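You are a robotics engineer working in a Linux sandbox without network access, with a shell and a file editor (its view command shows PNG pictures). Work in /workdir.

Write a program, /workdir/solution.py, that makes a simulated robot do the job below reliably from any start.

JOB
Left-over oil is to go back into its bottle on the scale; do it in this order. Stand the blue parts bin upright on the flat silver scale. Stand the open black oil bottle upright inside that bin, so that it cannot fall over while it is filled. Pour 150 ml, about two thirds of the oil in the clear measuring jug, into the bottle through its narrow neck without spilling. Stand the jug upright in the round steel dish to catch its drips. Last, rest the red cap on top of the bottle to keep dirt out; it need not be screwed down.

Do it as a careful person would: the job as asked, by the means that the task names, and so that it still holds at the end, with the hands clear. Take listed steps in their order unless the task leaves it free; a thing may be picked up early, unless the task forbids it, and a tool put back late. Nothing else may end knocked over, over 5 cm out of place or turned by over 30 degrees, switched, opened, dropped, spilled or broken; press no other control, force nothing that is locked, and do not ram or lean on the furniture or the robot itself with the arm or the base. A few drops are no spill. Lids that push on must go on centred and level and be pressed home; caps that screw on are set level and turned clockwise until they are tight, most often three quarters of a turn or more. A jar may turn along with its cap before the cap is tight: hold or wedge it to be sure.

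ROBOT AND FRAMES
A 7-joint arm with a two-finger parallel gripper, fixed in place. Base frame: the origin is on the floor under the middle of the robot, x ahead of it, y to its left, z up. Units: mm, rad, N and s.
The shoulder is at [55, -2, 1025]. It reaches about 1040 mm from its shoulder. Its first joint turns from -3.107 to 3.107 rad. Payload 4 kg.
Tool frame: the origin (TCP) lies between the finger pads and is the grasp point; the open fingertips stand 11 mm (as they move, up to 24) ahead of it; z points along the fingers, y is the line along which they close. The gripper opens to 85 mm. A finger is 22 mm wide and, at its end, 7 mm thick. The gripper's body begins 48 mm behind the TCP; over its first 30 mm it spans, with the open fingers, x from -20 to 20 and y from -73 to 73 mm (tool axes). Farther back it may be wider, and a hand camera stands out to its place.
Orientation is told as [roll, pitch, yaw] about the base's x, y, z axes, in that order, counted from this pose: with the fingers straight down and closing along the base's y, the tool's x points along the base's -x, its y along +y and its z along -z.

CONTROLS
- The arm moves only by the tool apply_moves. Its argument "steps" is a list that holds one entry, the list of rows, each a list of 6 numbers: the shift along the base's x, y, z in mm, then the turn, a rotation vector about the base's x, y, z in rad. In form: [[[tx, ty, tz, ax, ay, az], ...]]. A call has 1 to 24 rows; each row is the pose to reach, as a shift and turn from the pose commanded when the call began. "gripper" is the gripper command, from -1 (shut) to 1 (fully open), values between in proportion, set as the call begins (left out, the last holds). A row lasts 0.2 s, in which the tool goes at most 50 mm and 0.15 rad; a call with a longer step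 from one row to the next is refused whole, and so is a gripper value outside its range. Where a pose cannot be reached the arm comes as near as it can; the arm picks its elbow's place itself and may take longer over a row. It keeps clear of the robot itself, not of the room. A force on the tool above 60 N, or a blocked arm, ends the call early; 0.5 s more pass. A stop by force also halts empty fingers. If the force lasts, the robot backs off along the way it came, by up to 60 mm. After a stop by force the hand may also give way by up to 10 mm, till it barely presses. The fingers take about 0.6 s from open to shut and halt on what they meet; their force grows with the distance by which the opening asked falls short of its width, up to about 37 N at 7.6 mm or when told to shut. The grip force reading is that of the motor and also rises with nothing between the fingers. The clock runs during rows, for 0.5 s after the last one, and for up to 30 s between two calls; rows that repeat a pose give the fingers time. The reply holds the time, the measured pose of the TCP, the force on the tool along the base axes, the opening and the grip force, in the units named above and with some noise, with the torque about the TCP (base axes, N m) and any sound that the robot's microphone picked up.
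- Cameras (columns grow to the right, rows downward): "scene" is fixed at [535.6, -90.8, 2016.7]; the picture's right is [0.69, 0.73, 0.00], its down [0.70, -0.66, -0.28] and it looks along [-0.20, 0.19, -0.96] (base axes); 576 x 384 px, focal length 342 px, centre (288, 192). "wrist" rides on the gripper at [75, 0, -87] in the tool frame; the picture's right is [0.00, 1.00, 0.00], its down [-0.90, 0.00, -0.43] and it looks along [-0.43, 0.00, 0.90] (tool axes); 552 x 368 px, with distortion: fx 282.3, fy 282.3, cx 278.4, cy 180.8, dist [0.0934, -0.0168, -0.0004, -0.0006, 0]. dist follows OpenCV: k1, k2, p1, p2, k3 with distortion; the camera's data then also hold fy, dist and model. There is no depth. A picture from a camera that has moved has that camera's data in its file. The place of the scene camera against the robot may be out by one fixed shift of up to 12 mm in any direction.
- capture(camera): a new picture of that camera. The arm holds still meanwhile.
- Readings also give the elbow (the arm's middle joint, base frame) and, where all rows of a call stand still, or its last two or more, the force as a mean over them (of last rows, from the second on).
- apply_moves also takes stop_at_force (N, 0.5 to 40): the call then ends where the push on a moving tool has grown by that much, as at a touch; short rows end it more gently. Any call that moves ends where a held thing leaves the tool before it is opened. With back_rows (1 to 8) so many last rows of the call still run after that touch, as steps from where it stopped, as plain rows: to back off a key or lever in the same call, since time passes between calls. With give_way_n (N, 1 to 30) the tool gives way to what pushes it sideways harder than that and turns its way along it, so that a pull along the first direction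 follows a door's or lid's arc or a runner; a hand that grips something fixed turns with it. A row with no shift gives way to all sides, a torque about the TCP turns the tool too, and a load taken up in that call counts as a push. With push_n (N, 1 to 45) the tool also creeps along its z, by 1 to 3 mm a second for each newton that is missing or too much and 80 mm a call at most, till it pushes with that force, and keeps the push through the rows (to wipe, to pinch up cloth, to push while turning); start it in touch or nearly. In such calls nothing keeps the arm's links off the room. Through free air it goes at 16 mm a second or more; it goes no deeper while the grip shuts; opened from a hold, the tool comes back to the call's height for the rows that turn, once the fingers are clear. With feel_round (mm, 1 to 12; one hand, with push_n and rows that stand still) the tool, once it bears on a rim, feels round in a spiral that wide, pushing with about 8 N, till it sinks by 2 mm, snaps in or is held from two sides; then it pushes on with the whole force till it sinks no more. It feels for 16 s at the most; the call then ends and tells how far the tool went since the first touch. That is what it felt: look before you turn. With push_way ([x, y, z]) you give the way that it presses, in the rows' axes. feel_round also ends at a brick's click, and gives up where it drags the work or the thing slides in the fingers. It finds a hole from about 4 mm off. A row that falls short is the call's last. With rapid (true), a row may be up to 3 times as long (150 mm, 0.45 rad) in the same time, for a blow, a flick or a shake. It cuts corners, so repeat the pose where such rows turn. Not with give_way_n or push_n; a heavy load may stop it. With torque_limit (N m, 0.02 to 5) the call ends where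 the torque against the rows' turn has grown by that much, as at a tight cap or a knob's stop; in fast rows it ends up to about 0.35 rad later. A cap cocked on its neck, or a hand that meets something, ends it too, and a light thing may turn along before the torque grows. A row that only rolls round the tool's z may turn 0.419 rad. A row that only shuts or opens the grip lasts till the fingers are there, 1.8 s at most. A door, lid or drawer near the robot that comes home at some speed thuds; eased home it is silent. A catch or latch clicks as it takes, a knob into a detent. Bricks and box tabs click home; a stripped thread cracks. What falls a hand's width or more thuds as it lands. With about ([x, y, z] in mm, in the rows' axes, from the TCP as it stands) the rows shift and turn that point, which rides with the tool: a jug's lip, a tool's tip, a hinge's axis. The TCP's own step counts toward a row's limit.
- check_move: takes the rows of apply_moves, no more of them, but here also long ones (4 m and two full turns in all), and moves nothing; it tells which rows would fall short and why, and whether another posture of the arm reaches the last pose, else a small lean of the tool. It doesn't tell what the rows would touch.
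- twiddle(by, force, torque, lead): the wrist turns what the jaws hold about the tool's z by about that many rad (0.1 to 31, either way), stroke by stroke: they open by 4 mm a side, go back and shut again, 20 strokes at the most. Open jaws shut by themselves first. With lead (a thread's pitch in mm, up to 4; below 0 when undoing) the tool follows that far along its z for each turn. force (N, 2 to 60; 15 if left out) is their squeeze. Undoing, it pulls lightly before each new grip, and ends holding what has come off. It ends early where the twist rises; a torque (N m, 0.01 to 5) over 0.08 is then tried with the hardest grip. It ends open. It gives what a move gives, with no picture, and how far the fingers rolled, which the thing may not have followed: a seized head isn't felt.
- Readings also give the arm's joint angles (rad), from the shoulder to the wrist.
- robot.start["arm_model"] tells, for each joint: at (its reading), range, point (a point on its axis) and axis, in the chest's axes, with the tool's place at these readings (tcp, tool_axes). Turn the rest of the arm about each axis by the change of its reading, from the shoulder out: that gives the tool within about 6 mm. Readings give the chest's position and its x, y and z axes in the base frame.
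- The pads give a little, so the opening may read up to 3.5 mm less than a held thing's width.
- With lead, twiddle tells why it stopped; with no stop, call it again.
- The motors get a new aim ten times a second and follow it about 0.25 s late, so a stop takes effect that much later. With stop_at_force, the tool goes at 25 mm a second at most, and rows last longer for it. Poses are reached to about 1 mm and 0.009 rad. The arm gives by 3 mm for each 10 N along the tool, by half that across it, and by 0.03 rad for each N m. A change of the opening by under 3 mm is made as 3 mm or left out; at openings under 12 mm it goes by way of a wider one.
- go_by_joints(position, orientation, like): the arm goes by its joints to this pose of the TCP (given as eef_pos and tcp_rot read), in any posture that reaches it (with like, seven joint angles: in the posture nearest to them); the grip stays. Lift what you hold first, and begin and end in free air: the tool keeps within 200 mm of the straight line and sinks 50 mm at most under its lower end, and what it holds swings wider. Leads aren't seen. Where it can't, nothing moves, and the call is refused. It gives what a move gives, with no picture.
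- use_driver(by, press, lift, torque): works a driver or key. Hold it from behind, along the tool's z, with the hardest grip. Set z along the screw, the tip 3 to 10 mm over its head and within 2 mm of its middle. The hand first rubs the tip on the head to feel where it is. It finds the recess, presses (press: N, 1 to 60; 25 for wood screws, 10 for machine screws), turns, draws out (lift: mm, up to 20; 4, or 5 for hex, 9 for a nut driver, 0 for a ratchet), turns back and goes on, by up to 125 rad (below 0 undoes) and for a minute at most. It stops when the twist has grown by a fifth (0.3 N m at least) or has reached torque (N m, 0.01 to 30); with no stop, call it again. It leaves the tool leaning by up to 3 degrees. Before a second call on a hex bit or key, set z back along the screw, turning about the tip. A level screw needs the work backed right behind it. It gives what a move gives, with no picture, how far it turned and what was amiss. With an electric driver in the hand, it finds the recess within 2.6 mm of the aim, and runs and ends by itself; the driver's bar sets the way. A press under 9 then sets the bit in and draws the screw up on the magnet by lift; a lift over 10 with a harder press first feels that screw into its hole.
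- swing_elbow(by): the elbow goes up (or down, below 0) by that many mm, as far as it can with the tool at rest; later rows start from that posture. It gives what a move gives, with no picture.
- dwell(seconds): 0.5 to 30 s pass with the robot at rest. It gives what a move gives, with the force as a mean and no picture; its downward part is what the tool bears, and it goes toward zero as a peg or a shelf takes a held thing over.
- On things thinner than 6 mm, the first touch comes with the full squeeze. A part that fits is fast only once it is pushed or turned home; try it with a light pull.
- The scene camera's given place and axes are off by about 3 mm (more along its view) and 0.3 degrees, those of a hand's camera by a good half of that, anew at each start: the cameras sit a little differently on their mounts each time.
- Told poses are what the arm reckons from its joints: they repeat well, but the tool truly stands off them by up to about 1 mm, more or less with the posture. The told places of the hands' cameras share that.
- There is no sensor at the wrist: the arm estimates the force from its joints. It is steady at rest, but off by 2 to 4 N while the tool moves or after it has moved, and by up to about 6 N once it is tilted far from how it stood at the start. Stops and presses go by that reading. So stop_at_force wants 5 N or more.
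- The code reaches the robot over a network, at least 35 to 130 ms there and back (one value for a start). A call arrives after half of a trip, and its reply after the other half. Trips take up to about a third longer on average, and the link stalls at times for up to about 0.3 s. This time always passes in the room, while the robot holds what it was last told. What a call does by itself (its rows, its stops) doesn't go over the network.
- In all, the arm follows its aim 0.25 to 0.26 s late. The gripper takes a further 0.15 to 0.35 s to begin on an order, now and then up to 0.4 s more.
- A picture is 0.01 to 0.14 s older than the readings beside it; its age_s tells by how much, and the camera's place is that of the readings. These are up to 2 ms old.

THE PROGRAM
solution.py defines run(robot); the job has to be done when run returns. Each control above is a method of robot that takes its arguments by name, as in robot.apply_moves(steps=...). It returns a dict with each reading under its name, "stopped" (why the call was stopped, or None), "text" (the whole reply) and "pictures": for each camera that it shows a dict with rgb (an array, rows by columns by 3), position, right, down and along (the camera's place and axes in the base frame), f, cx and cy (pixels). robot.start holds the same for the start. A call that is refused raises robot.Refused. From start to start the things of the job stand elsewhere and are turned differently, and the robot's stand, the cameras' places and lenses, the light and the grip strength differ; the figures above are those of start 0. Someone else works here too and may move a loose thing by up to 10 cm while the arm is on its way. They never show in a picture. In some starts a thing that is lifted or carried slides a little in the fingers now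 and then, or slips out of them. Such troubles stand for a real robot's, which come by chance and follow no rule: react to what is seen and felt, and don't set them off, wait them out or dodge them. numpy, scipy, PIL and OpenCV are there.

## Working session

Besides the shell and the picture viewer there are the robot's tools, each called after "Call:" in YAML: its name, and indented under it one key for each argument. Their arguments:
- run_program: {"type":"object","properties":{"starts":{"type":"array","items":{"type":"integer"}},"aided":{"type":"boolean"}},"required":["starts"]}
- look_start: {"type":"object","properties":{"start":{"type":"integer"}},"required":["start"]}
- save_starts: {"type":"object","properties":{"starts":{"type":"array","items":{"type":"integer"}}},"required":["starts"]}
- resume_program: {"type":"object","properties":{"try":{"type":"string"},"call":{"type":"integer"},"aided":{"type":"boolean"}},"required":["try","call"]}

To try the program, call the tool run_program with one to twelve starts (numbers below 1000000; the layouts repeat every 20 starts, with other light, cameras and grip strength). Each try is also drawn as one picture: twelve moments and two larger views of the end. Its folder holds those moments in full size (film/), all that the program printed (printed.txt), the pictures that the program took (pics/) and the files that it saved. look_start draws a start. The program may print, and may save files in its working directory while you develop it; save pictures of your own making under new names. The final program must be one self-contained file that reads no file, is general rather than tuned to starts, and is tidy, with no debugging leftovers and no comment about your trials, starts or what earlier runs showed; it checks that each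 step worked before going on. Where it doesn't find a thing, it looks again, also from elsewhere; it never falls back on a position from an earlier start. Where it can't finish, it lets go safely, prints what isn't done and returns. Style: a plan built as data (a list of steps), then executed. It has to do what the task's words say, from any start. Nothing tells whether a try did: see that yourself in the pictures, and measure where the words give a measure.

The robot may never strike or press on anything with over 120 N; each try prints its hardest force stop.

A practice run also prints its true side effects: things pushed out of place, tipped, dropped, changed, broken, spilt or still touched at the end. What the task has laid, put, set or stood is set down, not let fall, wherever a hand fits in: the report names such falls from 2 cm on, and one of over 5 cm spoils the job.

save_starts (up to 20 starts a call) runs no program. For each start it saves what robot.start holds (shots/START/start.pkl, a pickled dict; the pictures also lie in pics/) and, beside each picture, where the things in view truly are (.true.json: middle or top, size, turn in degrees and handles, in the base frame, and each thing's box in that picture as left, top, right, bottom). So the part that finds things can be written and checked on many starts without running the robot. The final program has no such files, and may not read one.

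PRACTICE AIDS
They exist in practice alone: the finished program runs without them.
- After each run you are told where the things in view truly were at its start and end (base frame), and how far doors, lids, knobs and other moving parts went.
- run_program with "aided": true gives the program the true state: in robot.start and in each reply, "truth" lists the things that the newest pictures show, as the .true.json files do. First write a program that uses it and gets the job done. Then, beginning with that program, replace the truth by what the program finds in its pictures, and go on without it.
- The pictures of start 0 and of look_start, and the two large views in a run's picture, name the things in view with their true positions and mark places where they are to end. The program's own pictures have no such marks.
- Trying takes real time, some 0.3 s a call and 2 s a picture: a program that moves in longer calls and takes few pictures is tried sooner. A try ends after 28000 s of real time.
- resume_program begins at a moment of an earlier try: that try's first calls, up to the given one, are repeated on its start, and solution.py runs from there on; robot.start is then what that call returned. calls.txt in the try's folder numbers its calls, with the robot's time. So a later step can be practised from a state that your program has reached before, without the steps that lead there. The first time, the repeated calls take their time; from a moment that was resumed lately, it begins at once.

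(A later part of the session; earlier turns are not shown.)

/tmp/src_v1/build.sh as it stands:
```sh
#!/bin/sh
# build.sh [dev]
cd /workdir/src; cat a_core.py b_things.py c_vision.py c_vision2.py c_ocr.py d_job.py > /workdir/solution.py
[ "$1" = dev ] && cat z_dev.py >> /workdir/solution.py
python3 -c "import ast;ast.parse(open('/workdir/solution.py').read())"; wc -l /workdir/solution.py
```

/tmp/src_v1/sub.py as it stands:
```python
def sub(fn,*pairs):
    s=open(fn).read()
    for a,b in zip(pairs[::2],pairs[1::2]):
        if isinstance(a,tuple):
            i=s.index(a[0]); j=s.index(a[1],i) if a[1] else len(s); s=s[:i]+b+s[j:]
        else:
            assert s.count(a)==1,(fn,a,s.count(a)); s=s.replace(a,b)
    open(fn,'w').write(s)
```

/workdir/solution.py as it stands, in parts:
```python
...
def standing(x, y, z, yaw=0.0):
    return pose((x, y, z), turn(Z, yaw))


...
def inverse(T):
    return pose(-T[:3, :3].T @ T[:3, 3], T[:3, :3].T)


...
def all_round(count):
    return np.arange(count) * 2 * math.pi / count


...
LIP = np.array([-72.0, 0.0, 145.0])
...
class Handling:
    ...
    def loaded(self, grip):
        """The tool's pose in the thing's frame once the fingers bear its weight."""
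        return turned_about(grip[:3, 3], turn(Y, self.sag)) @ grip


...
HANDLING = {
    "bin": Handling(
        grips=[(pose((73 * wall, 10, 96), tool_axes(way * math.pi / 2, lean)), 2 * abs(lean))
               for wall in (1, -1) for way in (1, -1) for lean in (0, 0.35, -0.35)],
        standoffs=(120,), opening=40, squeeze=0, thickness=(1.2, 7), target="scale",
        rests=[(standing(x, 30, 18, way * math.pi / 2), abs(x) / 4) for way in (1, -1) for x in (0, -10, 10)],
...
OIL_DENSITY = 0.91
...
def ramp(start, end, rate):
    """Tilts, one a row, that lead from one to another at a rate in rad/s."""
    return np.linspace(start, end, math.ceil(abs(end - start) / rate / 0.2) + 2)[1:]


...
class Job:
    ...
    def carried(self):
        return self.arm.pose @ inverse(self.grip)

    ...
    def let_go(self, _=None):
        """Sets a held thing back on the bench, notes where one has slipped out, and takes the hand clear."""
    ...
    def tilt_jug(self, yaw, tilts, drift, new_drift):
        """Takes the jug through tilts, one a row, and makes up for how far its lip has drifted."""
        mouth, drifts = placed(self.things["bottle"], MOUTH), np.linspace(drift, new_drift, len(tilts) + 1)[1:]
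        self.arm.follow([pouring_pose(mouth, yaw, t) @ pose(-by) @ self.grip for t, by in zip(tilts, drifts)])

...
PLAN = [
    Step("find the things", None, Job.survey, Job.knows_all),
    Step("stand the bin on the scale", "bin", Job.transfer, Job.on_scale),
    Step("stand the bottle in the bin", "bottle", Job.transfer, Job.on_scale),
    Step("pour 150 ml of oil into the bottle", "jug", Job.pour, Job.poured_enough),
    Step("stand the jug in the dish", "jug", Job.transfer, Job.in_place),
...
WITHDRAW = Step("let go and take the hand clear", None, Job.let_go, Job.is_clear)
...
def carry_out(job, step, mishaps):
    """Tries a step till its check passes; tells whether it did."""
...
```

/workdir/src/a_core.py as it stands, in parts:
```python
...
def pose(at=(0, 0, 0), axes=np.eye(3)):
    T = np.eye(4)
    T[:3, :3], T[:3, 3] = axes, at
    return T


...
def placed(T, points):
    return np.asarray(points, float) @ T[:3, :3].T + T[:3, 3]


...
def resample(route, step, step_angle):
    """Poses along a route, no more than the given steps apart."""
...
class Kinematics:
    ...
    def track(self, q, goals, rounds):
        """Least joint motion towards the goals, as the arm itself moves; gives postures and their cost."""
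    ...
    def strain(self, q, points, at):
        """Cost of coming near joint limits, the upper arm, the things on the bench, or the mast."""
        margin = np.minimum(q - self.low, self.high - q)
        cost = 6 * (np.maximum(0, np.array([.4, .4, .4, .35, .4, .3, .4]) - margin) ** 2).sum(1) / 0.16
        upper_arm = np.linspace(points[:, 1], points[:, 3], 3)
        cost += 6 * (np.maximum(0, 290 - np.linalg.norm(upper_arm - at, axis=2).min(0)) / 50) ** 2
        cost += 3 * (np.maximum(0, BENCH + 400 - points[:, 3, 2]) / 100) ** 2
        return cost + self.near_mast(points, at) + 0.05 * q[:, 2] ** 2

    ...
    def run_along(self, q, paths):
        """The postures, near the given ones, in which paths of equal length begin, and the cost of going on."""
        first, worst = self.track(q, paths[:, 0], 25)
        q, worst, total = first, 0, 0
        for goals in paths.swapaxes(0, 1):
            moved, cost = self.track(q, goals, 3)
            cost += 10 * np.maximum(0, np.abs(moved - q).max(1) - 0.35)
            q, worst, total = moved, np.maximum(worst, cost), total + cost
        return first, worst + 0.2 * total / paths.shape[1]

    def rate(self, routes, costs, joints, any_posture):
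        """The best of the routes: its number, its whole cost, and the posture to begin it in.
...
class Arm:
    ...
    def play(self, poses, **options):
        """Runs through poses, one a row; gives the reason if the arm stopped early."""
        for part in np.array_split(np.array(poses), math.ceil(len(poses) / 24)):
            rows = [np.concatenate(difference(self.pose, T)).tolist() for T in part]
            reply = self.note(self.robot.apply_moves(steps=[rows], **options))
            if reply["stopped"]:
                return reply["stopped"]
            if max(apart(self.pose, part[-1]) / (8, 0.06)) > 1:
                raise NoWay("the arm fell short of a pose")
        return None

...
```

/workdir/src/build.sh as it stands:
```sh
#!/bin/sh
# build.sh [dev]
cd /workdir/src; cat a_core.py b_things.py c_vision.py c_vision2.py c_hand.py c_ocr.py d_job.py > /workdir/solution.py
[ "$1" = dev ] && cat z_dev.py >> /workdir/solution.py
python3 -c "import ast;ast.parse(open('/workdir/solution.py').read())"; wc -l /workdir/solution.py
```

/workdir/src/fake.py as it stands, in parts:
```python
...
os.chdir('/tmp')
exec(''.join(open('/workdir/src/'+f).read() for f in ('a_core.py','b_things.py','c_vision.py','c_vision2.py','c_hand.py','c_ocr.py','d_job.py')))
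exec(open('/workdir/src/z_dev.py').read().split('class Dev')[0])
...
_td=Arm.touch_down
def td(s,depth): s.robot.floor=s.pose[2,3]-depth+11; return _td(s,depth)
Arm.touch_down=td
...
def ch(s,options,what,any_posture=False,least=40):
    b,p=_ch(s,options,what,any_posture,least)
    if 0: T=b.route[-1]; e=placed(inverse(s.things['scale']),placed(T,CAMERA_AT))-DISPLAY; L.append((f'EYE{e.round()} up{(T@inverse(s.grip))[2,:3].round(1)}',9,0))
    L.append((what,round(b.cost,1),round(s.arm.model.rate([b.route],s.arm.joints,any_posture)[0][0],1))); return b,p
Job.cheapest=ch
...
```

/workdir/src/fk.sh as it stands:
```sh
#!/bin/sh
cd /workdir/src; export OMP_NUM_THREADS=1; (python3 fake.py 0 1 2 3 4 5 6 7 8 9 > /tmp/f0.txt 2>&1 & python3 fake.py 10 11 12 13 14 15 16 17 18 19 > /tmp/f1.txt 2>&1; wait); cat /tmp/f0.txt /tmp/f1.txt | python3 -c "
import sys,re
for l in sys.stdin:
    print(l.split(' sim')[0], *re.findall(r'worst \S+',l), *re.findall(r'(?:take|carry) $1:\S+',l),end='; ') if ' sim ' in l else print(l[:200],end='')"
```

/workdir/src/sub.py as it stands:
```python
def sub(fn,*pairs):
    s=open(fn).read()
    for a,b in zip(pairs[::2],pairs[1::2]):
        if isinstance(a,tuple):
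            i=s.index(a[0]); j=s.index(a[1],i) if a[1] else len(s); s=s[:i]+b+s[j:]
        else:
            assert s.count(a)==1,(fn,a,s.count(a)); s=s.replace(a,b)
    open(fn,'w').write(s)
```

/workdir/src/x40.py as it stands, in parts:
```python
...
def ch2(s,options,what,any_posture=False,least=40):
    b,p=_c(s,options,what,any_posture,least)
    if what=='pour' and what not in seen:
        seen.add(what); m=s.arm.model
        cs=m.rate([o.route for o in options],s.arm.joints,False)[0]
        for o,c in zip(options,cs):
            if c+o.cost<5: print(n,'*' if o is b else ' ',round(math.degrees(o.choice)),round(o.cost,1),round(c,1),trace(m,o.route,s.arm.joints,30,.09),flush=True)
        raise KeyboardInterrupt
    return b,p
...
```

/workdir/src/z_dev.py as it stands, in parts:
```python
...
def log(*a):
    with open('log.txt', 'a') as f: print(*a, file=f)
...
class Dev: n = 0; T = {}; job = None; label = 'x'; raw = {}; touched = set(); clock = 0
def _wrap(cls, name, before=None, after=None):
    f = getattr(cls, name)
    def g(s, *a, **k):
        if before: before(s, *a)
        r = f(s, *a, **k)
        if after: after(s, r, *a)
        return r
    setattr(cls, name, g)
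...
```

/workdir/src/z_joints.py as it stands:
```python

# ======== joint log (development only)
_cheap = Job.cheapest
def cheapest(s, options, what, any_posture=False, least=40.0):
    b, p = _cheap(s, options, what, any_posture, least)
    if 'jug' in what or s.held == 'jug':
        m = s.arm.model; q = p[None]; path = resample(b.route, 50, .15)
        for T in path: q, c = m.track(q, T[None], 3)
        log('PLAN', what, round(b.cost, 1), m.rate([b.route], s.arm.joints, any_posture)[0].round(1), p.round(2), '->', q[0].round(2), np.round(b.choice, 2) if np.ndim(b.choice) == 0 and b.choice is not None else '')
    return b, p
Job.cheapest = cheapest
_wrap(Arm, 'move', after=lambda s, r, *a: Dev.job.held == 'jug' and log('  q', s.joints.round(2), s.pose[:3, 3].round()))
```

```bash
cd /workdir/src && python - <<'E'
from sub import sub
sub('a_core.py','''        first, worst = self.track(q, paths[:, 0], 25)
        q, worst, total = first, 0, 0
''','''        first = q = self.track(q, paths[:, 0], 25)[0]
        worst = total = 0
''')
sub('fake.py','s.arm.model.rate([b.route],s.arm.joints,any_posture)[0][0]','s.arm.model.rate([b.route],[0],s.arm.joints,any_posture)[1]','s.robot.floor=s.pose[2,3]-depth+11','s.robot.floor=s.pose[2,3]-depth+21')
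sub('z_joints.py','m.rate([b.route], s.arm.joints, any_posture)[0].round(1)','m.rate([b.route], [0], s.arm.joints, any_posture)[1].round(1)')
sub('x40.py','cs=m.rate([o.route for o in options],s.arm.joints,False)[0]','cs=[m.rate([o.route],[0],s.arm.joints,False)[1] for o in options]','if c+o.cost<5','if c+o.cost<2.5 or o is b')
E
export OMP_NUM_THREADS=1; (python x40.py 0 1 2 3 5 6 11 > /tmp/a.txt & python x40.py 12 13 14 15 17 19 > /tmp/b.txt; wait); cat /tmp/a.txt /tmp/b.txt; time ./fk.sh XX >/dev/null; cat /tmp/f0.txt /tmp/f1.txt | cut -c1-250
```

```text
0 * 0 0.8 0.3 c [0 0 0 0 1] sig 0.24 h 0.59 mg 0.33
0   15 1.0 0.5 c [0 0 1 0 2] sig 0.25 h 0.77 mg 0.38
1 * 0 0.8 0.1 c [0 0 0 0 0] sig 0.21 h 0.46 mg 0.59
2 * 0 0.8 0.2 c [0 0 0 0 0] sig 0.31 h 0.71 mg 0.39
2   15 1.0 0.2 c [0 0 0 0 0] sig 0.25 h 0.93 mg 0.56
2   345 0.5 0.6 c [1 1 1 1 1] sig 0.22 h 0.53 mg 0.26
3   0 0.8 0.6 c [1 1 1 1 1] sig 0.27 h 0.66 mg 0.25
3 * 15 1.0 0.2 c [0 0 0 0 0] sig 0.31 h 0.84 mg 0.39
3   30 1.3 0.2 c [0 0 0 0 0] sig 0.26 h 0.96 mg 0.52
3   45 1.6 0.6 c [1 1 0 1 0] sig 0.17 h 0.96 mg 0.21
5 * 0 0.8 0.1 c [0 0 0 0 0] sig 0.27 h 0.51 mg 0.51
5   15 1.0 0.2 c [0 0 0 0 0] sig 0.18 h 0.74 mg 0.53
6   0 0.8 0.2 c [0 0 0 0 0] sig 0.28 h 0.69 mg 0.48
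6   15 1.0 0.2 c [0 0 0 0 0] sig 0.18 h 0.92 mg 0.49
6 * 345 0.5 0.2 c [0 0 0 0 0] sig 0.22 h 0.48 mg 0.35
11   0 0.8 0.3 c [0 0 0 0 1] sig 0.18 h 0.74 mg 0.49
11 * 330 0.3 0.3 c [0 0 0 1 0] sig 0.15 h 0.36 mg 0.41
11   345 0.5 0.2 c [0 0 0 0 0] sig 0.27 h 0.56 mg 0.50
12 * 0 0.8 0.4 c [0 0 0 0 0] sig 0.15 h 0.53 mg 0.30
12   15 1.0 0.2 c [0 0 0 0 0] sig 0.20 h 0.70 mg 0.43
12   30 1.3 0.3 c [0 0 0 0 1] sig 0.20 h 0.80 mg 0.38
13 * 0 0.8 0.2 c [0 0 0 0 0] sig 0.21 h 0.53 mg 0.40
13   15 1.0 0.2 c [0 0 0 0 0] sig 0.21 h 0.72 mg 0.54
14   0 0.8 0.2 c [0 0 0 0 0] sig 0.21 h 0.60 mg 0.54
14 * 345 0.5 0.2 c [0 0 0 0 0] sig 0.19 h 0.41 mg 0.43
15   0 0.8 0.3 c [0 0 0 0 0] sig 0.25 h 0.79 mg 0.55
15   330 0.3 0.6 c [0 0 0 1 0] sig 0.15 h 0.37 mg 0.31
15 * 345 0.5 0.3 c [0 0 0 0 0] sig 0.28 h 0.56 mg 0.40
17   285 0.3 1.4 c [1 2 0 3 1] sig 0.12 h 0.34 mg 0.48
17 * 300 0.5 0.1 c [0 0 0 0 0] sig 0.24 h 0.55 mg 0.57
17   315 0.8 1.3 c [1 1 1 1 3] sig 0.12 h 0.73 mg 0.33
19   0 0.8 0.3 c [0 0 0 0 1] sig 0.23 h 0.67 mg 0.49
19   330 0.3 1.0 c [ 0  1  2  1 99] sig 0.14 h 0.28 mg 0.40
19 * 345 0.5 0.2 c [0 0 0 0 0] sig 0.22 h 0.48 mg 0.46
0 sim 581 cpu 34 worst 1.7 room 54 swing 36 take bin:4.1+0.5 carry bin:4.1+0.0 take bottle:0.9+3.4 L.dish:4.7+0.5
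1 sim 583 cpu 35 worst 1.2 room 56 swing 30 take bin:4.8+0.3 carry bin:4.1+0.0 L.bin:7.2+0.4 L.bottle:4.6+0.3 L.dish:5.5+0.6 L.cap:5.2+0.5
2 sim 574 cpu 34 worst 1.2 room 29 swing 39 L.scale:2.0+4.2 JUMP dip51 off60 dq3.4:5+0 take bin:4.1+0.9 carry bin:4.1+0.0 L.dish:9.7+0.3 take jug:1.3+5.6 JUMP dip155 off160 dq3.1:5+0
3 sim 566 cpu 35 worst 7.7 room 42 swing 35 raise hand:0.0+11.0 L.bin:2.6+2.6 take bin:4.1+0.1 carry bin:4.1+0.0 take jug:1.8+5.1 JUMP dip140 off144 dq2.9:5+0 L.display:4.4+0.6 L.display:4.4+0.8 L.display:4.4+0.9 L.display:4.4+1.2 L.display:4.4+1.3
4 sim 566 cpu 36 worst 2.9 room 42 swing 38 L.bin:2.6+2.3 take bin:4.1+0.3 carry bin:4.1+0.0 take jug:1.8+5.1 JUMP dip140 off144 dq2.9:5+0 L.display:4.4+0.6 L.display:4.4+0.8 L.display:4.4+0.9 L.display:4.4+1.2 L.display:4.4+1.3
5 sim 583 cpu 36 worst 1.2 room 50 swing 31 take bin:4.8+0.3 carry bin:4.1+0.0 L.dish:5.5+0.6 L.cap:5.2+0.5
6 sim 577 cpu 36 worst 5.4 room 60 swing 35 raise hand:0.0+6.6 take bin:4.8+0.4 carry bin:4.1+0.1 L.dish:10.5+0.5
7 sim 583 cpu 34 worst 1.7 room 41 swing 33 L.scale:2.0+4.0 L.scale:1.2+5.5 JUMP dip124 off129 dq2.2:5+0 take bin:4.8+0.3 carry bin:4.1+0.0 L.dish:5.5+0.6 L.cap:5.2+0.5
8 sim 577 cpu 35 worst 5.4 room 60 swing 35 raise hand:0.0+6.5 take bin:4.8+0.4 carry bin:4.1+0.1 L.dish:10.5+0.5
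9 sim 565 cpu 36 worst 8.3 room 42 swing 35 raise hand:0.0+10.7 L.bin:2.6+2.6 take bin:4.1+0.1 carry bin:4.1+0.0 take jug:1.8+5.1 JUMP dip140 off144 dq2.9:5+0 L.display:4.4+0.6 L.display:4.4+0.8 L.display:4.4+0.9 L.display:4.4+1.2 L.display:4.4+1.3
10 sim 577 cpu 33 worst 1.1 room 60 swing 34 take bin:4.8+0.2 carry bin:4.1+0.0 L.dish:10.5+0.5
11 sim 577 cpu 34 worst 1.7 room 53 swing 32 L.scale:2.0+4.2 L.scale:1.2+4.7 JUMP dip127 off128 dq2.1:5+0 take bin:4.8+0.3 carry bin:4.1+0.0 L.dish:10.5+0.4 L.jug:7.1+0.3
12 sim 580 cpu 35 worst 2.1 room 54 swing 44 take bin:4.4+0.8 carry bin:4.4+0.0
13 sim 583 cpu 34 worst 1.5 room 57 swing 32 take bin:4.8+0.2 carry bin:4.1+0.0
14 sim 578 cpu 34 worst 1.0 room 46 swing 35 L.scale:1.2+4.9 JUMP dip128 off131 dq2.2:5+0 take bin:4.6+0.3 L.dish:5.5+0.7
15 sim 578 cpu 36 worst 1.4 room 28 swing 35 take bin:4.8+0.2 carry bin:4.1+0.0 L.dish:5.5+2.4 take jug:1.3+5.7 JUMP dip145 off148 dq2.5:5+0
16 sim 583 cpu 37 worst 1.2 room 50 swing 31 take bin:4.8+0.3 carry bin:4.1+0.0 L.dish:5.5+0.6 L.cap:5.2+0.5
17 sim 577 cpu 33 worst 2.3 room 48 swing 31 take bin:4.9+0.4 carry bin:4.2+0.0 L.dish:10.5+0.4 L.cap:5.2+0.6
18 sim 578 cpu 34 worst 1.0 room 46 swing 35 L.scale:1.2+4.9 JUMP dip128 off131 dq2.2:5+0 take bin:4.6+0.3 L.dish:5.5+0.7
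19 sim 579 cpu 35 worst 2.6 room 54 swing 36 take bin:5.1+0.3 carry bin:4.4+0.0 take bottle:2.4+3.1 L.dish:10.5+0.5
real	5m51.631s
user	11m32.490s
sys	0m0.198s
```

```bash
cd /workdir/src && python - <<'E'
from sub import sub
sub('a_core.py','''        """Cost of coming near joint limits, the upper arm, the things on the bench, or the mast."""
''','''        """Cost of coming near joint limits, the upper arm, the things on the bench, or the mast.

        With shoulder and wrist both nearly straight the other joints wind up fast, so that has its cost too."""
''','''        upper_arm = np.linspace''','''        cost += 2 * (np.maximum(0, 0.55 - np.hypot(q[:, 1], q[:, 5])) / 0.2) ** 2
        upper_arm = np.linspace''')
E
cat > z_joints.py <<'E'

# ======== joint log (development only)
def _tilt(s, yaw, tilts, *a):
    Dev.qs = getattr(Dev, 'qs', []) + [s.arm.joints]
    if tilts[-1] == 0:
        m = s.arm.model; Q = np.array(Dev.qs); Dev.qs = []
        log('TILT yaw', round(math.degrees(yaw)), 'from', Q[0].round(1), 'to', Q[-1].round(1), 'margin', np.minimum(Q - m.low, m.high - Q).min().round(2))
_wrap(Job, 'tilt_jug', _tilt)
E
export OMP_NUM_THREADS=1; (python x40.py 0 1 2 3 5 6 11 > /tmp/a.txt & python x40.py 12 13 14 15 17 19 > /tmp/b.txt; wait); cat /tmp/a.txt /tmp/b.txt | grep '\*'; ./build.sh dev && cat z_joints.py >> ../solution.py; cat logs.sh
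```

```text
0 * 0 0.8 0.3 c [0 0 0 0 1] sig 0.24 h 0.59 mg 0.33
1 * 0 0.8 0.5 c [0 0 0 0 0] sig 0.21 h 0.46 mg 0.59
2 * 0 0.8 0.2 c [0 0 0 0 0] sig 0.31 h 0.71 mg 0.39
3 * 15 1.0 0.2 c [0 0 0 0 0] sig 0.31 h 0.84 mg 0.39
5 * 0 0.8 0.2 c [0 0 0 0 0] sig 0.27 h 0.51 mg 0.51
6 * 345 0.5 0.4 c [0 0 0 1 0] sig 0.22 h 0.48 mg 0.35
11 * 345 0.5 0.2 c [0 0 0 0 0] sig 0.27 h 0.56 mg 0.50
12 * 0 0.8 0.4 c [0 0 0 0 0] sig 0.15 h 0.53 mg 0.30
13 * 0 0.8 0.2 c [0 0 0 0 0] sig 0.21 h 0.53 mg 0.40
14 * 0 0.8 0.2 c [0 0 0 0 0] sig 0.21 h 0.60 mg 0.54
15 * 345 0.5 0.3 c [0 0 0 0 0] sig 0.28 h 0.56 mg 0.40
17 * 300 0.5 0.1 c [0 0 0 0 0] sig 0.24 h 0.55 mg 0.57
19 * 345 0.5 0.3 c [0 0 0 0 0] sig 0.22 h 0.48 mg 0.46
1767 /workdir/solution.py
#!/bin/sh
# logs.sh run-prefix [pattern]: compact logs
for d in /workdir/runs/$1_start*; do echo "== ${d##*start}: $(grep -E "${2:-FAULT|REFUSED|TRACK|LEAN|MOVED|RECOVER|touch|pouring|weigh|inhand|release|False [0-9.]+ \[|near.*True}" $d/log.txt | sed 's/  */ /g; s/touch /t./; s/pouring /P/; s/inhand /I/; s/weigh /W/; s/\[ /[/' | tr '\n' ';')"; done
```

Call:
run_program:
  starts: [33955,613219,6,11,19,3]
  aided: true

```text
start 33955: the program ran to its end; ended at 746 s after 349 calls; force stops 0; side effects: none; picture: runs/057_start33955/film.png
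truly, at the start (base frame, mm): parts bin middle [247.0, 417.0, 922.0], turned -45.0 degrees; kitchen scale pan top [416.0, 288.0, 878.0], turned -45.0 degrees; motor oil bottle middle [502.0, 106.0, 971.0], turned -45.0 degrees; tub top [247.0, 417.0, 864.0], turned -45.0 degrees; measuring jug middle [668.0, 11.0, 932.0], turned -45.0 degrees; dish top [792.0, -141.0, 874.0], turned -45.0 degrees; lid middle [622.0, 198.0, 871.0], turned -45.0 degrees; kitchen scale tare button middle [381.0, 176.0, 879.0], slid to -0.0 (shut 0.0, open 2.0); steel parts dish middle [792.0, -141.0, 881.0], turned -45.0 degrees; kitchen scale middle [403.0, 276.0, 869.0], turned -45.0 degrees
truly, at the end (base frame, mm): parts bin middle [418.0, 304.0, 940.0], turned -135.0 degrees; motor oil bottle middle [418.0, 302.0, 993.0], turned -45.0 degrees; measuring jug middle [787.0, -149.0, 946.0], turned -99.0 degrees; dish top [792.0, -141.0, 874.0], turned -45.0 degrees; lid middle [418.0, 302.0, 1100.0], turned -37.0 degrees; kitchen scale middle [403.0, 276.0, 869.0], turned -45.0 degrees; kitchen scale tare button middle [381.0, 176.0, 879.0], slid to -0.0 (shut 0.0, open 2.0); worn shaft seal middle [623.0, 529.0, 912.0], turned -45.0 degrees
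truly, parts that move: kitchen scale tare button slides from 0 (shut) to 2 (open) mm: -0 at the start, -0 to -0 on the way, -0 at the end; repair kit box lid turns from 0 (shut) to 150 (open) degrees: -0 at the start, -0 to -0 on the way, -0 at the end; bearing box lid turns from 0 (shut) to 150 (open) degrees: -0 at the start, -0 to -0 on the way, -0 at the end; front puller jaw turns from -6 (shut) to 28 (open) degrees: -0.3 at the start, -0.3 to -0.3 on the way, -0.3 at the end; puller spindle slides from -60 (shut) to 2 (open) mm: 0 at the start, 0 to 0 on the way, 0 at the end; shaft seal box lid turns from 0 (shut) to 150 (open) degrees: -0 at the start, -0 to -0 on the way, -0 at the end
Poured 154 ml by the scale.
All steps are done.

start 613219: the program ran to its end; ended at 882 s after 415 calls; force stops 0; side effects: none; picture: runs/057_start613219/film.png
truly, at the start (base frame, mm): parts bin middle [247.0, 488.0, 922.0], turned -45.0 degrees; kitchen scale pan top [416.0, 359.0, 878.0], turned -45.0 degrees; motor oil bottle middle [502.0, 177.0, 971.0], turned -45.0 degrees; tub top [247.0, 488.0, 864.0], turned -45.0 degrees; measuring jug middle [668.0, 82.0, 932.0], turned -45.0 degrees; dish top [792.0, -71.0, 874.0], turned -45.0 degrees; lid middle [622.0, 269.0, 871.0], turned -45.0 degrees; kitchen scale tare button middle [381.0, 247.0, 879.0], slid to -0.0 (shut 0.0, open 2.0)
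truly, at the end (base frame, mm): parts bin middle [417.0, 375.0, 940.0], turned -135.0 degrees; motor oil bottle middle [418.0, 375.0, 993.0], turned -20.0 degrees; measuring jug middle [795.0, -82.0, 946.0], turned -81.0 degrees; dish top [792.0, -71.0, 874.0], turned -45.0 degrees; lid middle [418.0, 375.0, 1100.0], turned -64.0 degrees; kitchen scale middle [403.0, 346.0, 869.0], turned -45.0 degrees; kitchen scale tare button middle [381.0, 247.0, 879.0], slid to -0.0 (shut 0.0, open 2.0); worn shaft seal middle [623.0, 599.0, 912.0], turned -45.0 degrees
truly, parts that move: kitchen scale tare button slides from 0 (shut) to 2 (open) mm: -0 at the start, -0 to -0 on the way, -0 at the end; shaft seal box lid turns from 0 (shut) to 150 (open) degrees: -0 at the start, -0 to -0 on the way, -0 at the end; repair kit box lid turns from 0 (shut) to 150 (open) degrees: -0 at the start, -0 to -0 on the way, -0 at the end; bearing box lid turns from 0 (shut) to 150 (open) degrees: -0 at the start, -0 to -0 on the way, -0 at the end; upper puller jaw turns from -6 (shut) to 28 (open) degrees: 21 at the start, 21 to 21 on the way, 21 at the end; front puller jaw turns from -6 (shut) to 28 (open) degrees: -0.3 at the start, -0.3 to -0.3 on the way, -0.3 at the end; puller spindle slides from -60 (shut) to 2 (open) mm: 0 at the start, 0 to 0 on the way, 0 at the end; puller screw turns from -14400 (shut) to 480 (open) degrees: -0 at the start, -0 to -0 on the way, -0 at the end
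Poured 152 ml by the scale.
All steps are done.

start 6: the program ran to its end; ended at 679 s after 320 calls; force stops 0; side effects: none; picture: runs/057_start6/film.png
truly, at the start (base frame, mm): parts bin middle [212.0, 453.0, 922.0], turned -45.0 degrees; kitchen scale pan top [380.0, 324.0, 878.0], turned -45.0 degrees; motor oil bottle middle [467.0, 141.0, 971.0], turned -45.0 degrees; tub top [212.0, 453.0, 864.0], turned -45.0 degrees; measuring jug middle [633.0, 46.0, 932.0], turned -45.0 degrees; dish top [757.0, -106.0, 874.0], turned -45.0 degrees; lid middle [587.0, 233.0, 871.0], turned -45.0 degrees; kitchen scale tare button middle [346.0, 211.0, 879.0], slid to -0.0 (shut 0.0, open 2.0); kitchen scale middle [368.0, 311.0, 869.0], turned -45.0 degrees
truly, at the end (base frame, mm): parts bin middle [382.0, 340.0, 940.0], turned -135.0 degrees; motor oil bottle middle [380.0, 340.0, 993.0], turned -20.0 degrees; measuring jug middle [758.0, -118.0, 946.0], turned -78.0 degrees; lid middle [380.0, 340.0, 1100.0], turned -65.0 degrees; kitchen scale middle [368.0, 311.0, 869.0], turned -45.0 degrees; kitchen scale tare button middle [346.0, 211.0, 879.0], slid to -0.0 (shut 0.0, open 2.0)
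truly, parts that move: kitchen scale tare button slides from 0 (shut) to 2 (open) mm: -0 at the start, -0 to -0 on the way, -0 at the end; repair kit box lid turns from 0 (shut) to 150 (open) degrees: -0 at the start, -0 to -0 on the way, -0 at the end; bearing box lid turns from 0 (shut) to 150 (open) degrees: -0 at the start, -0 to -0 on the way, -0 at the end; upper puller jaw turns from -6 (shut) to 28 (open) degrees: 21 at the start, 21 to 21 on the way, 21 at the end; front puller jaw turns from -6 (shut) to 28 (open) degrees: -0.3 at the start, -0.3 to -0.3 on the way, -0.3 at the end; puller spindle slides from -60 (shut) to 2 (open) mm: 0 at the start, 0 to 0 on the way, 0 at the end; puller screw turns from -14400 (shut) to 480 (open) degrees: -0 at the start, -0 to -0 on the way, -0 at the end; shaft seal box lid turns from 0 (shut) to 150 (open) degrees: -0 at the start, -0 to -0 on the way, -0 at the end
Poured 151 ml by the scale.
All steps are done.

start 11: the program ran to its end; ended at 803 s after 391 calls; force stops 0; side effects: none; picture: runs/057_start11/film.png
truly, at the start (base frame, mm): parts bin middle [283.0, 453.0, 922.0], turned -45.0 degrees; kitchen scale pan top [451.0, 324.0, 878.0], turned -45.0 degrees; motor oil bottle middle [537.0, 141.0, 971.0], turned -45.0 degrees; tub top [283.0, 453.0, 864.0], turned -45.0 degrees; measuring jug middle [703.0, 46.0, 932.0], turned -45.0 degrees; dish top [827.0, -106.0, 874.0], turned -45.0 degrees; lid middle [658.0, 233.0, 871.0], turned -45.0 degrees; kitchen scale tare button middle [416.0, 211.0, 879.0], slid to -0.0 (shut 0.0, open 2.0); kitchen scale middle [438.0, 311.0, 869.0], turned -45.0 degrees
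truly, at the end (base frame, mm): parts bin middle [453.0, 340.0, 940.0], turned -135.0 degrees; motor oil bottle middle [454.0, 341.0, 993.0], turned -46.0 degrees; measuring jug middle [829.0, -118.0, 946.0], turned -80.0 degrees; dish top [827.0, -106.0, 874.0], turned -45.0 degrees; lid middle [454.0, 341.0, 1100.0], turned -46.0 degrees; kitchen scale middle [438.0, 311.0, 869.0], turned -45.0 degrees; kitchen scale tare button middle [416.0, 211.0, 879.0], slid to -0.0 (shut 0.0, open 2.0); worn shaft seal middle [658.0, 564.0, 912.0], turned -45.0 degrees
truly, parts that move: kitchen scale tare button slides from 0 (shut) to 2 (open) mm: -0 at the start, -0 to -0 on the way, -0 at the end; shaft seal box lid turns from 0 (shut) to 150 (open) degrees: -0 at the start, -0 to -0 on the way, -0 at the end; repair kit box lid turns from 0 (shut) to 150 (open) degrees: -0 at the start, -0 to -0 on the way, -0 at the end; bearing box lid turns from 0 (shut) to 150 (open) degrees: -0 at the start, -0 to -0 on the way, -0 at the end; front puller jaw turns from -6 (shut) to 28 (open) degrees: -0.3 at the start, -0.3 to -0.3 on the way, -0.3 at the end; upper puller jaw turns from -6 (shut) to 28 (open) degrees: 21 at the start, 21 to 21 on the way, 21 at the end; puller spindle slides from -60 (shut) to 2 (open) mm: 0 at the start, 0 to 0 on the way, 0 at the end; puller screw turns from -14400 (shut) to 480 (open) degrees: -0 at the start, -0 to -0 on the way, -0 at the end
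Poured 152 ml by the scale.
All steps are done.

start 19: the program ran to its end; ended at 823 s after 395 calls; force stops 0; side effects: none; picture: runs/057_start19/film.png
truly, at the start (base frame, mm): parts bin middle [247.0, 488.0, 922.0], turned -45.0 degrees; kitchen scale pan top [416.0, 359.0, 878.0], turned -45.0 degrees; motor oil bottle middle [502.0, 177.0, 971.0], turned -45.0 degrees; tub top [247.0, 488.0, 864.0], turned -45.0 degrees; measuring jug middle [668.0, 82.0, 932.0], turned -45.0 degrees; dish top [792.0, -71.0, 874.0], turned -45.0 degrees; lid middle [622.0, 269.0, 871.0], turned -45.0 degrees; kitchen scale tare button middle [381.0, 247.0, 879.0], slid to -0.0 (shut 0.0, open 2.0)
truly, at the end (base frame, mm): parts bin middle [418.0, 376.0, 940.0], turned -135.0 degrees; motor oil bottle middle [418.0, 378.0, 993.0], turned -20.0 degrees; measuring jug middle [799.0, -81.0, 946.0], turned -59.0 degrees; dish top [792.0, -71.0, 874.0], turned -45.0 degrees; lid middle [418.0, 378.0, 1100.0], turned -66.0 degrees; kitchen scale middle [403.0, 346.0, 869.0], turned -45.0 degrees; kitchen scale tare button middle [381.0, 247.0, 879.0], slid to -0.0 (shut 0.0, open 2.0)
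truly, parts that move: kitchen scale tare button slides from 0 (shut) to 2 (open) mm: -0 at the start, -0 to -0 on the way, -0 at the end; repair kit box lid turns from 0 (shut) to 150 (open) degrees: -0 at the start, -0 to -0 on the way, -0 at the end; bearing box lid turns from 0 (shut) to 150 (open) degrees: -0 at the start, -0 to -0 on the way, -0 at the end; upper puller jaw turns from -6 (shut) to 28 (open) degrees: 21 at the start, 21 to 21 on the way, 21 at the end; front puller jaw turns from -6 (shut) to 28 (open) degrees: -0.3 at the start, -0.3 to -0.3 on the way, -0.3 at the end; puller spindle slides from -60 (shut) to 2 (open) mm: 0 at the start, 0 to 0 on the way, 0 at the end; puller screw turns from -14400 (shut) to 480 (open) degrees: -0 at the start, -0 to -0 on the way, -0 at the end; shaft seal box lid turns from 0 (shut) to 150 (open) degrees: -0 at the start, -0 to -0 on the way, -0 at the end
Poured 149 ml by the scale.
All steps are done.

start 3: the program ran to its end; ended at 619 s after 305 calls; force stops 0; side effects: none; picture: runs/057_start3/film.png
truly, at the start (base frame, mm): parts bin middle [106.0, 417.0, 922.0], turned -45.0 degrees; kitchen scale pan top [274.0, 288.0, 878.0], turned -45.0 degrees; motor oil bottle middle [361.0, 106.0, 971.0], turned -45.0 degrees; tub top [106.0, 417.0, 864.0], turned -45.0 degrees; measuring jug middle [527.0, 11.0, 932.0], turned -45.0 degrees; dish top [651.0, -141.0, 874.0], turned -45.0 degrees; lid middle [481.0, 198.0, 871.0], turned -45.0 degrees; kitchen scale tare button middle [240.0, 176.0, 879.0], slid to -0.0 (shut 0.0, open 2.0); steel parts dish middle [651.0, -141.0, 881.0], turned -45.0 degrees; kitchen scale middle [262.0, 276.0, 869.0], turned -45.0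 degrees
truly, at the end (base frame, mm): parts bin middle [277.0, 304.0, 940.0], turned -135.0 degrees; motor oil bottle middle [276.0, 304.0, 993.0], turned -46.0 degrees; measuring jug middle [652.0, -153.0, 946.0], turned -79.0 degrees; dish top [651.0, -141.0, 874.0], turned -45.0 degrees; lid middle [276.0, 304.0, 1100.0], turned -46.0 degrees; kitchen scale middle [262.0, 276.0, 869.0], turned -45.0 degrees; kitchen scale tare button middle [240.0, 176.0, 879.0], slid to -0.0 (shut 0.0, open 2.0)
truly, parts that move: kitchen scale tare button slides from 0 (shut) to 2 (open) mm: -0 at the start, -0 to -0 on the way, -0 at the end; bearing box lid turns from 0 (shut) to 150 (open) degrees: -0 at the start, -0 to -0 on the way, -0 at the end; repair kit box lid turns from 0 (shut) to 150 (open) degrees: -0 at the start, -0 to -0 on the way, -0 at the end; upper puller jaw turns from -6 (shut) to 28 (open) degrees: 21 at the start, 21 to 21 on the way, 21 at the end; front puller jaw turns from -6 (shut) to 28 (open) degrees: -0.3 at the start, -0.3 to -0.3 on the way, -0.3 at the end; puller screw turns from -14400 (shut) to 480 (open) degrees: -0 at the start, -0 to -0 on the way, -0 at the end; puller spindle slides from -60 (shut) to 2 (open) mm: 0 at the start, 0 to 0 on the way, 0 at the end; shaft seal box lid turns from 0 (shut) to 150 (open) degrees: -0 at the start, -0 to -0 on the way, -0 at the end
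Poured 158 ml by the scale.
All steps are done.
```

```bash
cd /workdir/src && ./logs.sh 057 'TILT|REFUSED|TRACK|LEAN|MOVED|RECOVER|touch|pouring|weigh|release|False [0-9.]+ \['; for d in ../runs/057_*; do grep -E 'look [0-9]+ jug' $d/log.txt | tail -1; done
```

```text
== 11: t.bin 2.5;W342 ;t.bottle 0.8;W881 ;t.jug 0.3;W880 ;t.jug -0.2;TILT yaw 345 from [-0.3 0.7 -0.8 1.1 -0.5 1.1 1.2] to [-0.8 0.6 -1.6 1.9 -0.4 -0.1 2.2] margin 0.62;t.jug -0.3;Pm 0.52 err [3. 1.] true [2. 1.] lag [3. 1.];W937 69.0;t.jug -0.2;W940 69.0;t.jug 0.3;W936 69.0;t.jug -0.1;TILT yaw 345 from [-0.3 0.7 -0.8 1.1 -0.5 1.1 1.2] to [-0.9 0.5 -1.7 2. -0.4 -0.2 2.3] margin 0.57;t.jug -0.1;Pm 0.45 err [5. 1.] true [2. 2.] lag [4. 1.];W1019 77.1;t.jug -0.5;W1019 77.1;t.jug 0.0;release sink 0.1 slid -0.8;t.cap -0.3;
== 19: t.bin 15.5;W342 ;t.bottle 9.3;W881 ;t.jug 1.4;W881 ;t.jug 2.7;TILT yaw 345 from [-0.3 0.6 -0.8 1.2 -0.6 1. 1.2] to [-0.8 0.5 -1.6 2. -0.6 -0.2 2.2] margin 0.57;t.jug 0.0;Pm 0.5 err [2. 2.] true [6. 1.] lag [2. 2.];W941 69.0;t.jug 4.1;W941 69.0;t.jug 5.7;TILT yaw 0 from [-0.1 0.8 -0.7 0.7 -0.5 1.3 1.2] to [-0.7 0.7 -1.7 1.9 -0.5 -0.1 2.5] margin 0.59;t.jug 6.3;Pm 0.44 err [8. 1.] true [6. 7.] lag [7. 1.];RECOVER jug 9.6 [486. 371. 1241.];t.jug 1.0;release sink 20.8 slid 20.1;W1013 76.6;t.jug 0.8;W1022 76.6;t.jug 16.5;RECOVER jug 9.6 [481. 354. 1238.];t.jug 0.9;release sink 18.1 slid 17.3;W1017 76.6;t.jug 1.2;release sink 1.0 slid 0.0;t.cap 0.2;
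== 3: t.bin 1.9;W342 ;t.bottle 0.5;W881 ;t.jug 0.5;W881 ;t.jug -0.1;TILT yaw 15 from [-0.4 0.7 -1.2 1.2 -0.3 1.3 1.2] to [-1. 0.8 -1.9 2. -0.1 0.2 2.1] margin 0.52;t.jug -0.0;Pm 0.62 err [1. 1.] true [1. 1.] lag [2. 1.];W935 69.0;t.jug 0.6;W935 69.0;t.jug -0.1;TILT yaw 15 from [-0.3 0.7 -1.2 1.2 -0.3 1.3 1.3] to [-1. 0.8 -2. 2.1 -0.2 0.1 2.2] margin 0.45;t.jug -0.2;Pm 0.64 err [5. 2.] true [5. 1.] lag [4. 2.];W1025 77.5;t.jug -0.0;W1025 77.5;t.jug -0.3;release sink 0.4 slid 0.6;t.cap 0.2;
== 33955: t.bin 1.1;W342 ;t.bottle -0.5;W881 ;t.jug 4.1;W881 ;t.jug 5.5;TILT yaw 345 from [-0.6 0.7 -1.2 1.2 -0.3 1. 1.1] to [-1.1 0.5 -1.8 2. -0. -0.1 1.8] margin 0.51;t.jug 7.6;Pm 0.5 err [5. 6.] true [9. 7.] lag [5. 6.];RECOVER jug 9.6 [482. 278. 1237.];t.jug 4.6;release sink 21.1 slid 17.2;W939 69.0;t.jug 0.7;W939 69.0;t.jug 5.1;TILT yaw 345 from [-0.6 0.7 -1.2 1.2 -0.3 1. 1.1] to [-1.2 0.5 -1.8 2.1 0. -0.2 1.8] margin 0.46;t.jug -0.3;Pm 0.47 err [4. 4.] true [8. 2.] lag [3. 4.];W1021 76.9;t.jug 0.1;W1021 76.9;t.jug 24.3;release sink 29.7 slid 5.5;t.cap -1.1;
== 6: t.bin 1.7;W342 ;t.bottle 0.4;W881 ;t.jug 0.8;W881 ;t.jug -0.2;TILT yaw 0 from [-0.3 0.8 -1.1 1. -0.3 1.2 1.1] to [-0.8 0.7 -1.7 1.9 -0. 0. 2. ] margin 0.62;t.jug -0.1;Pm 0.55 err [6. 3.] true [3. 0.] lag [5. 3.];W943 69.0;t.jug -0.1;W943 69.0;t.jug 0.1;TILT yaw 0 from [-0.3 0.8 -1.1 1. -0.3 1.2 1.2] to [-0.9 0.7 -1.8 2. -0.1 -0.1 2.1] margin 0.55;t.jug -0.2;Pm 0.55 err [2. 1.] true [5. 1.] lag [2. 1.];W1018 76.3;t.jug -0.4;W1018 76.3;t.jug 0.5;release sink 0.2 slid -0.2;t.cap 15.9;t.cap 15.8;t.cap 15.7;t.cap 15.9;t.cap 15.9;t.cap 0.5;
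== 613219: t.bin 1.5;W342 ;t.bottle 1.0;W881 ;t.jug 4.1;W881 ;t.jug 5.5;TILT yaw 345 from [-0.3 0.6 -0.8 1.2 -0.6 1. 1.2] to [-0.8 0.5 -1.7 2. -0.6 -0.2 2.2] margin 0.55;t.jug 0.2;Pm 0.5 err [5. 2.] true [8. 2.] lag [5. 2.];W940 69.0;t.jug 3.4;W940 69.0;t.jug 5.5;RECOVER jug 9.5 [485. 368. 1239.];t.jug 0.2;release sink 18.6 slid 18.6;t.jug 7.6;TILT yaw 345 from [-0.3 0.6 -0.8 1.2 -0.6 1. 1.2] to [-0.9 0.4 -1.8 2. -0.5 -0.3 2.2] margin 0.5;t.jug 14.2;Pm 0.51 err [7. 1.] true [6. 6.] lag [7. 1.];RECOVER jug 9.5 [481. 350. 1242.];t.jug 0.2;release sink 22.1 slid 21.9;W1019 76.7;t.jug 0.4;W1019 76.7;t.jug 13.8;release sink 14.5 slid 0.4;t.cap 15.2;t.cap 15.5;t.cap 15.6;t.cap 0.2;
look 71 jug True 0.45 [-0.4 -0.5  0. ] 0.1 
look 74 jug True 0.5 [-0.   0.6  0. ] 0.8 
look 58 jug True 0.53 [1.2 2.3 0. ] 0.4 
look 67 jug True 0.49 [ 0.7 -1.3  0. ] -0.6 
look 58 jug True 0.53 [0.2 1.7 0. ] 0.4 
look 76 jug True 0.33 [0.3 2.1 0. ] 0.8 
```

```bash
cd /workdir/src && ./build.sh dev && cat z_joints.py >> ../solution.py && cat >> ../solution.py <<'E'

def run(robot):
    job = Job(robot); job.things = {'bin': standing(417, 305, 878, -2.356), 'scale': standing(403, 276, 860, -.785), 'bottle': standing(416, 305, 882, -.785), 'jug': standing(658, 21, 860, -.785), 'dish': standing(792, -141, 860), 'cap': standing(622, 198, 860)}
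    job.homes = dict(job.things); job.held = 'jug'; arm = job.arm; job.weights = {'bin': 342, 'bottle': 881}; job.tare = 881; job.unweighed = None, 0
    grips = [HANDLING['jug'].loaded(g) for g, _ in HANDLING['jug'].grips]
    job.grip = pose(Z * 9.8) @ max(grips, key=lambda g: (arm.pose @ inverse(g))[2, 2]); job.slid = 9.8
    yaw = all_round(24)[22]; job.stalled.append(yaw); mishaps = (Trouble, robot.Refused)
    job.tilt_jug(yaw, ramp(math.acos(job.carried()[2, 2]), 0, .3), np.zeros(3), np.zeros(3)); print(arm.joints)
    job.let_go(); print('put back', job.things['jug'].round(2))
    for step in PLAN[3:]: print(carry_out(job, step, mishaps))
    carry_out(job, WITHDRAW, mishaps); print(job.poured / OIL_DENSITY)
E
```

```text
1767 /workdir/solution.py
```

Call:
resume_program:
  try: "052_start33955"
  call: 156
  aided: true

```text
start 33955: the program crashed; ended at 346 s after 1 calls; force stops 0; side effects: jug tipped; jug is still touched; picture: runs/058_start33955/film.png
truly, at the start (base frame, mm): parts bin middle [247.0, 417.0, 922.0], turned -45.0 degrees; kitchen scale pan top [416.0, 288.0, 878.0], turned -45.0 degrees; motor oil bottle middle [502.0, 106.0, 971.0], turned -45.0 degrees; tub top [247.0, 417.0, 864.0], turned -45.0 degrees; measuring jug middle [668.0, 11.0, 932.0], turned -45.0 degrees; dish top [792.0, -141.0, 874.0], turned -45.0 degrees; lid middle [622.0, 198.0, 871.0], turned -45.0 degrees; kitchen scale tare button middle [381.0, 176.0, 879.0], slid to -0.0 (shut 0.0, open 2.0); steel parts dish middle [792.0, -141.0, 881.0], turned -45.0 degrees; kitchen scale middle [403.0, 276.0, 869.0], turned -45.0 degrees
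truly, at the end (base frame, mm): parts bin middle [417.0, 305.0, 940.0], turned -135.0 degrees; motor oil bottle middle [416.0, 305.0, 993.0], turned -45.0 degrees; measuring jug middle [508.0, 253.0, 1161.0], turned -25.0 degrees; dish top [792.0, -141.0, 874.0], turned -45.0 degrees; lid middle [622.0, 198.0, 871.0], turned -45.0 degrees; kitchen scale middle [403.0, 276.0, 869.0], turned -45.0 degrees; shaft seal box lid middle [732.0, 520.0, 992.0], turned to -0.0 degrees (shut 0.0, open 150.0); bearing box lid middle [779.0, 464.0, 957.0], turned to -0.0 degrees (shut 0.0, open 150.0); plastic wrapper middle [789.0, 464.0, 957.0], its own corners [[745.0, 478.0, 957.0], [799.0, 420.0, 952.0], [832.0, 451.0, 952.0], [778.0, 509.0, 957.0]], 100% lying open; shaft seal box middle [734.0, 521.0, 967.0], turned -54.0 degrees; bearing box middle [780.0, 466.0, 949.0], turned -47.0 degrees; worn shaft seal middle [623.0, 529.0, 912.0], turned -45.0 degrees; repair kit box lid middle [757.0, 489.0, 940.0], turned to -0.0 degrees (shut 0.0, open 150.0)
truly, parts that move: kitchen scale tare button slides from 0 (shut) to 2 (open) mm: -0 at the start, -0 to -0 on the way, -0 at the end; shaft seal box lid turns from 0 (shut) to 150 (open) degrees: -0 at the start, -0 to -0 on the way, -0 at the end; bearing box lid turns from 0 (shut) to 150 (open) degrees: -0 at the start, -0 to -0 on the way, -0 at the end; repair kit box lid turns from 0 (shut) to 150 (open) degrees: -0 at the start, -0 to -0 on the way, -0 at the end
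Traceback (most recent call last):
  File "solution.py", line 1783, in run
    job.tilt_jug(yaw, ramp(math.acos(job.carried()[2, 2]), 0, .3), np.zeros(3), np.zeros(3)); print(arm.joints)
    ~~~~~~~~~~~~^^^^^^^^^^^^^^^^^^^^^^^^^^^^^^^^^^^^^^^^^^^^^^^^^^^^^^^^^^^^^^^^^^^^^^^^^^^^
  File "solution.py", line 1717, in g
    r = f(s, *a, **k)
  File "solution.py", line 1584, in tilt_jug
    self.arm.follow([pouring_pose(mouth, yaw, t) @ pose(-by) @ self.grip for t, by in zip(tilts, drifts)])
    ~~~~~~~~~~~~~~~^^^^^^^^^^^^^^^^^^^^^^^^^^^^^^^^^^^^^^^^^^^^^^^^^^^^^^^^^^^^^^^^^^^^^^^^^^^^^^^^^^^^^^^
  File "solution.py", line 273, in follow
    stopped = self.play(poses, **options)
  File "solution.py", line 265, in play
    reply = self.note(self.robot.apply_moves(steps=[rows], **options))
                      ~~~~~~~~~~~~~~~~~~~~~~^^^^^^^^^^^^^^^^^^^^^^^^^
Refused: row 1 steps farther than a row can; nothing moved
```

```bash
cd /workdir/src && python - <<'E'
from sub import sub
sub('a_core.py','''        for part in np.array_split(np.array(poses), math.ceil(len(poses) / 24)):
''','''        poses = resample([self.pose, *poses], 48, 0.145)[1:]
        for part in np.array_split(poses, math.ceil(len(poses) / 24)):
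''','''        """Runs through poses, one a row; gives the reason if the arm stopped early."""''','''        """Runs through poses, one a row unless that is too far; gives the reason if the arm stopped early."""''')
E
./build.sh dev && cat z_joints.py >> ../solution.py && cat >> ../solution.py <<'E'

def run(robot):
    job = Job(robot); job.things = {'bin': standing(417, 305, 878, -2.356), 'scale': standing(403, 276, 860, -.785), 'bottle': standing(416, 305, 882, -.785), 'jug': standing(658, 21, 860, -.785), 'dish': standing(792, -141, 860), 'cap': standing(622, 198, 860)}
    job.homes = dict(job.things); job.held = 'jug'; arm = job.arm; job.weights = {'bin': 342, 'bottle': 881}; job.tare = 881; job.unweighed = None, 0
    grips = [HANDLING['jug'].loaded(g) for g, _ in HANDLING['jug'].grips]
    job.grip = pose(Z * 9.8) @ min(grips, key=lambda g: np.linalg.norm(placed(arm.pose @ inverse(g), LIP) - [416, 305, 1119]) + 100 * abs((arm.pose @ inverse(g))[2, 1])); job.slid = 9.8
    yaw = all_round(24)[22]; job.stalled.append(yaw); mishaps = (Trouble, robot.Refused); print(job.carried().round(2))
    job.tilt_jug(yaw, ramp(math.acos(job.carried()[2, 2]), 0, .3), np.zeros(3), np.zeros(3)); print(arm.joints)
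    job.let_go(); print('put back', job.things['jug'].round(2))
    for step in PLAN[3:]: print(carry_out(job, step, mishaps))
    carry_out(job, WITHDRAW, mishaps); print(job.poured / OIL_DENSITY)
E
```

```text
1768 /workdir/solution.py
```

Call:
resume_program:
  try: "052_start33955"
  call: 156
  aided: true

```text
start 33955: the program ran to its end; ended at 974 s after 300 calls; force stops 0; side effects: none; picture: runs/059_start33955/film.png
truly, at the start (base frame, mm): parts bin middle [247.0, 417.0, 922.0], turned -45.0 degrees; kitchen scale pan top [416.0, 288.0, 878.0], turned -45.0 degrees; motor oil bottle middle [502.0, 106.0, 971.0], turned -45.0 degrees; tub top [247.0, 417.0, 864.0], turned -45.0 degrees; measuring jug middle [668.0, 11.0, 932.0], turned -45.0 degrees; dish top [792.0, -141.0, 874.0], turned -45.0 degrees; lid middle [622.0, 198.0, 871.0], turned -45.0 degrees; kitchen scale tare button middle [381.0, 176.0, 879.0], slid to -0.0 (shut 0.0, open 2.0); steel parts dish middle [792.0, -141.0, 881.0], turned -45.0 degrees; kitchen scale middle [403.0, 276.0, 869.0], turned -45.0 degrees
truly, at the end (base frame, mm): parts bin middle [417.0, 305.0, 940.0], turned -135.0 degrees; motor oil bottle middle [415.0, 306.0, 993.0], turned -45.0 degrees; measuring jug middle [792.0, -149.0, 946.0], turned -80.0 degrees; dish top [792.0, -141.0, 874.0], turned -45.0 degrees; lid middle [415.0, 306.0, 1100.0], turned -46.0 degrees; kitchen scale middle [403.0, 276.0, 869.0], turned -45.0 degrees; kitchen scale tare button middle [381.0, 176.0, 879.0], slid to -0.0 (shut 0.0, open 2.0); worn shaft seal middle [623.0, 529.0, 912.0], turned -45.0 degrees
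truly, parts that move: kitchen scale tare button slides from 0 (shut) to 2 (open) mm: -0 at the start, -0 to -0 on the way, -0 at the end; shaft seal box lid turns from 0 (shut) to 150 (open) degrees: -0 at the start, -0 to -0 on the way, -0 at the end; bearing box lid turns from 0 (shut) to 150 (open) degrees: -0 at the start, -0 to -0 on the way, -0 at the end; repair kit box lid turns from 0 (shut) to 150 (open) degrees: -0 at the start, -0 to -0 on the way, -0 at the end; upper puller jaw turns from -6 (shut) to 28 (open) degrees: 21 at the start, 21 to 21 on the way, 21 at the end; front puller jaw turns from -6 (shut) to 28 (open) degrees: -0.3 at the start, -0.3 to -0.3 on the way, -0.3 at the end; puller spindle slides from -60 (shut) to 2 (open) mm: 0 at the start, 0 to 0 on the way, 0 at the end; puller screw turns from -14400 (shut) to 480 (open) degrees: -0 at the start, -0 to -0 on the way, -0 at the end
[[   0.43    0.49   -0.75  562.94]
 [  -0.24    0.87    0.43  219.72]
 [   0.87   -0.01    0.5  1109.75]
 [   0.      0.      0.      1.  ]]
[-2.726 -0.309 -2.353  1.492 -1.278  1.396  1.587]
put back [[  0.09   1.     0.   657.56]
 [ -1.     0.09   0.    21.77]
 [  0.     0.     1.   860.  ]
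 [  0.     0.     0.     1.  ]]
True
True
True
149.45054945054946
```

```bash
cd /workdir/src && ./build.sh && cp ../solution.py final_v5.py.txt && awk 'length>120' ../solution.py | wc -l; python -m pyflakes ../solution.py 2>&1 | head; grep -nE 'pickle|open\(|truth|log\(' ../solution.py | head
```

```text
1694 /workdir/solution.py
0
python3.13: No module named pyflakes
532:        red, green, blue = np.moveaxis(np.log(cv2.GaussianBlur(self.rgb, (0, 0), 0.6) + 15), 2, 0)
```

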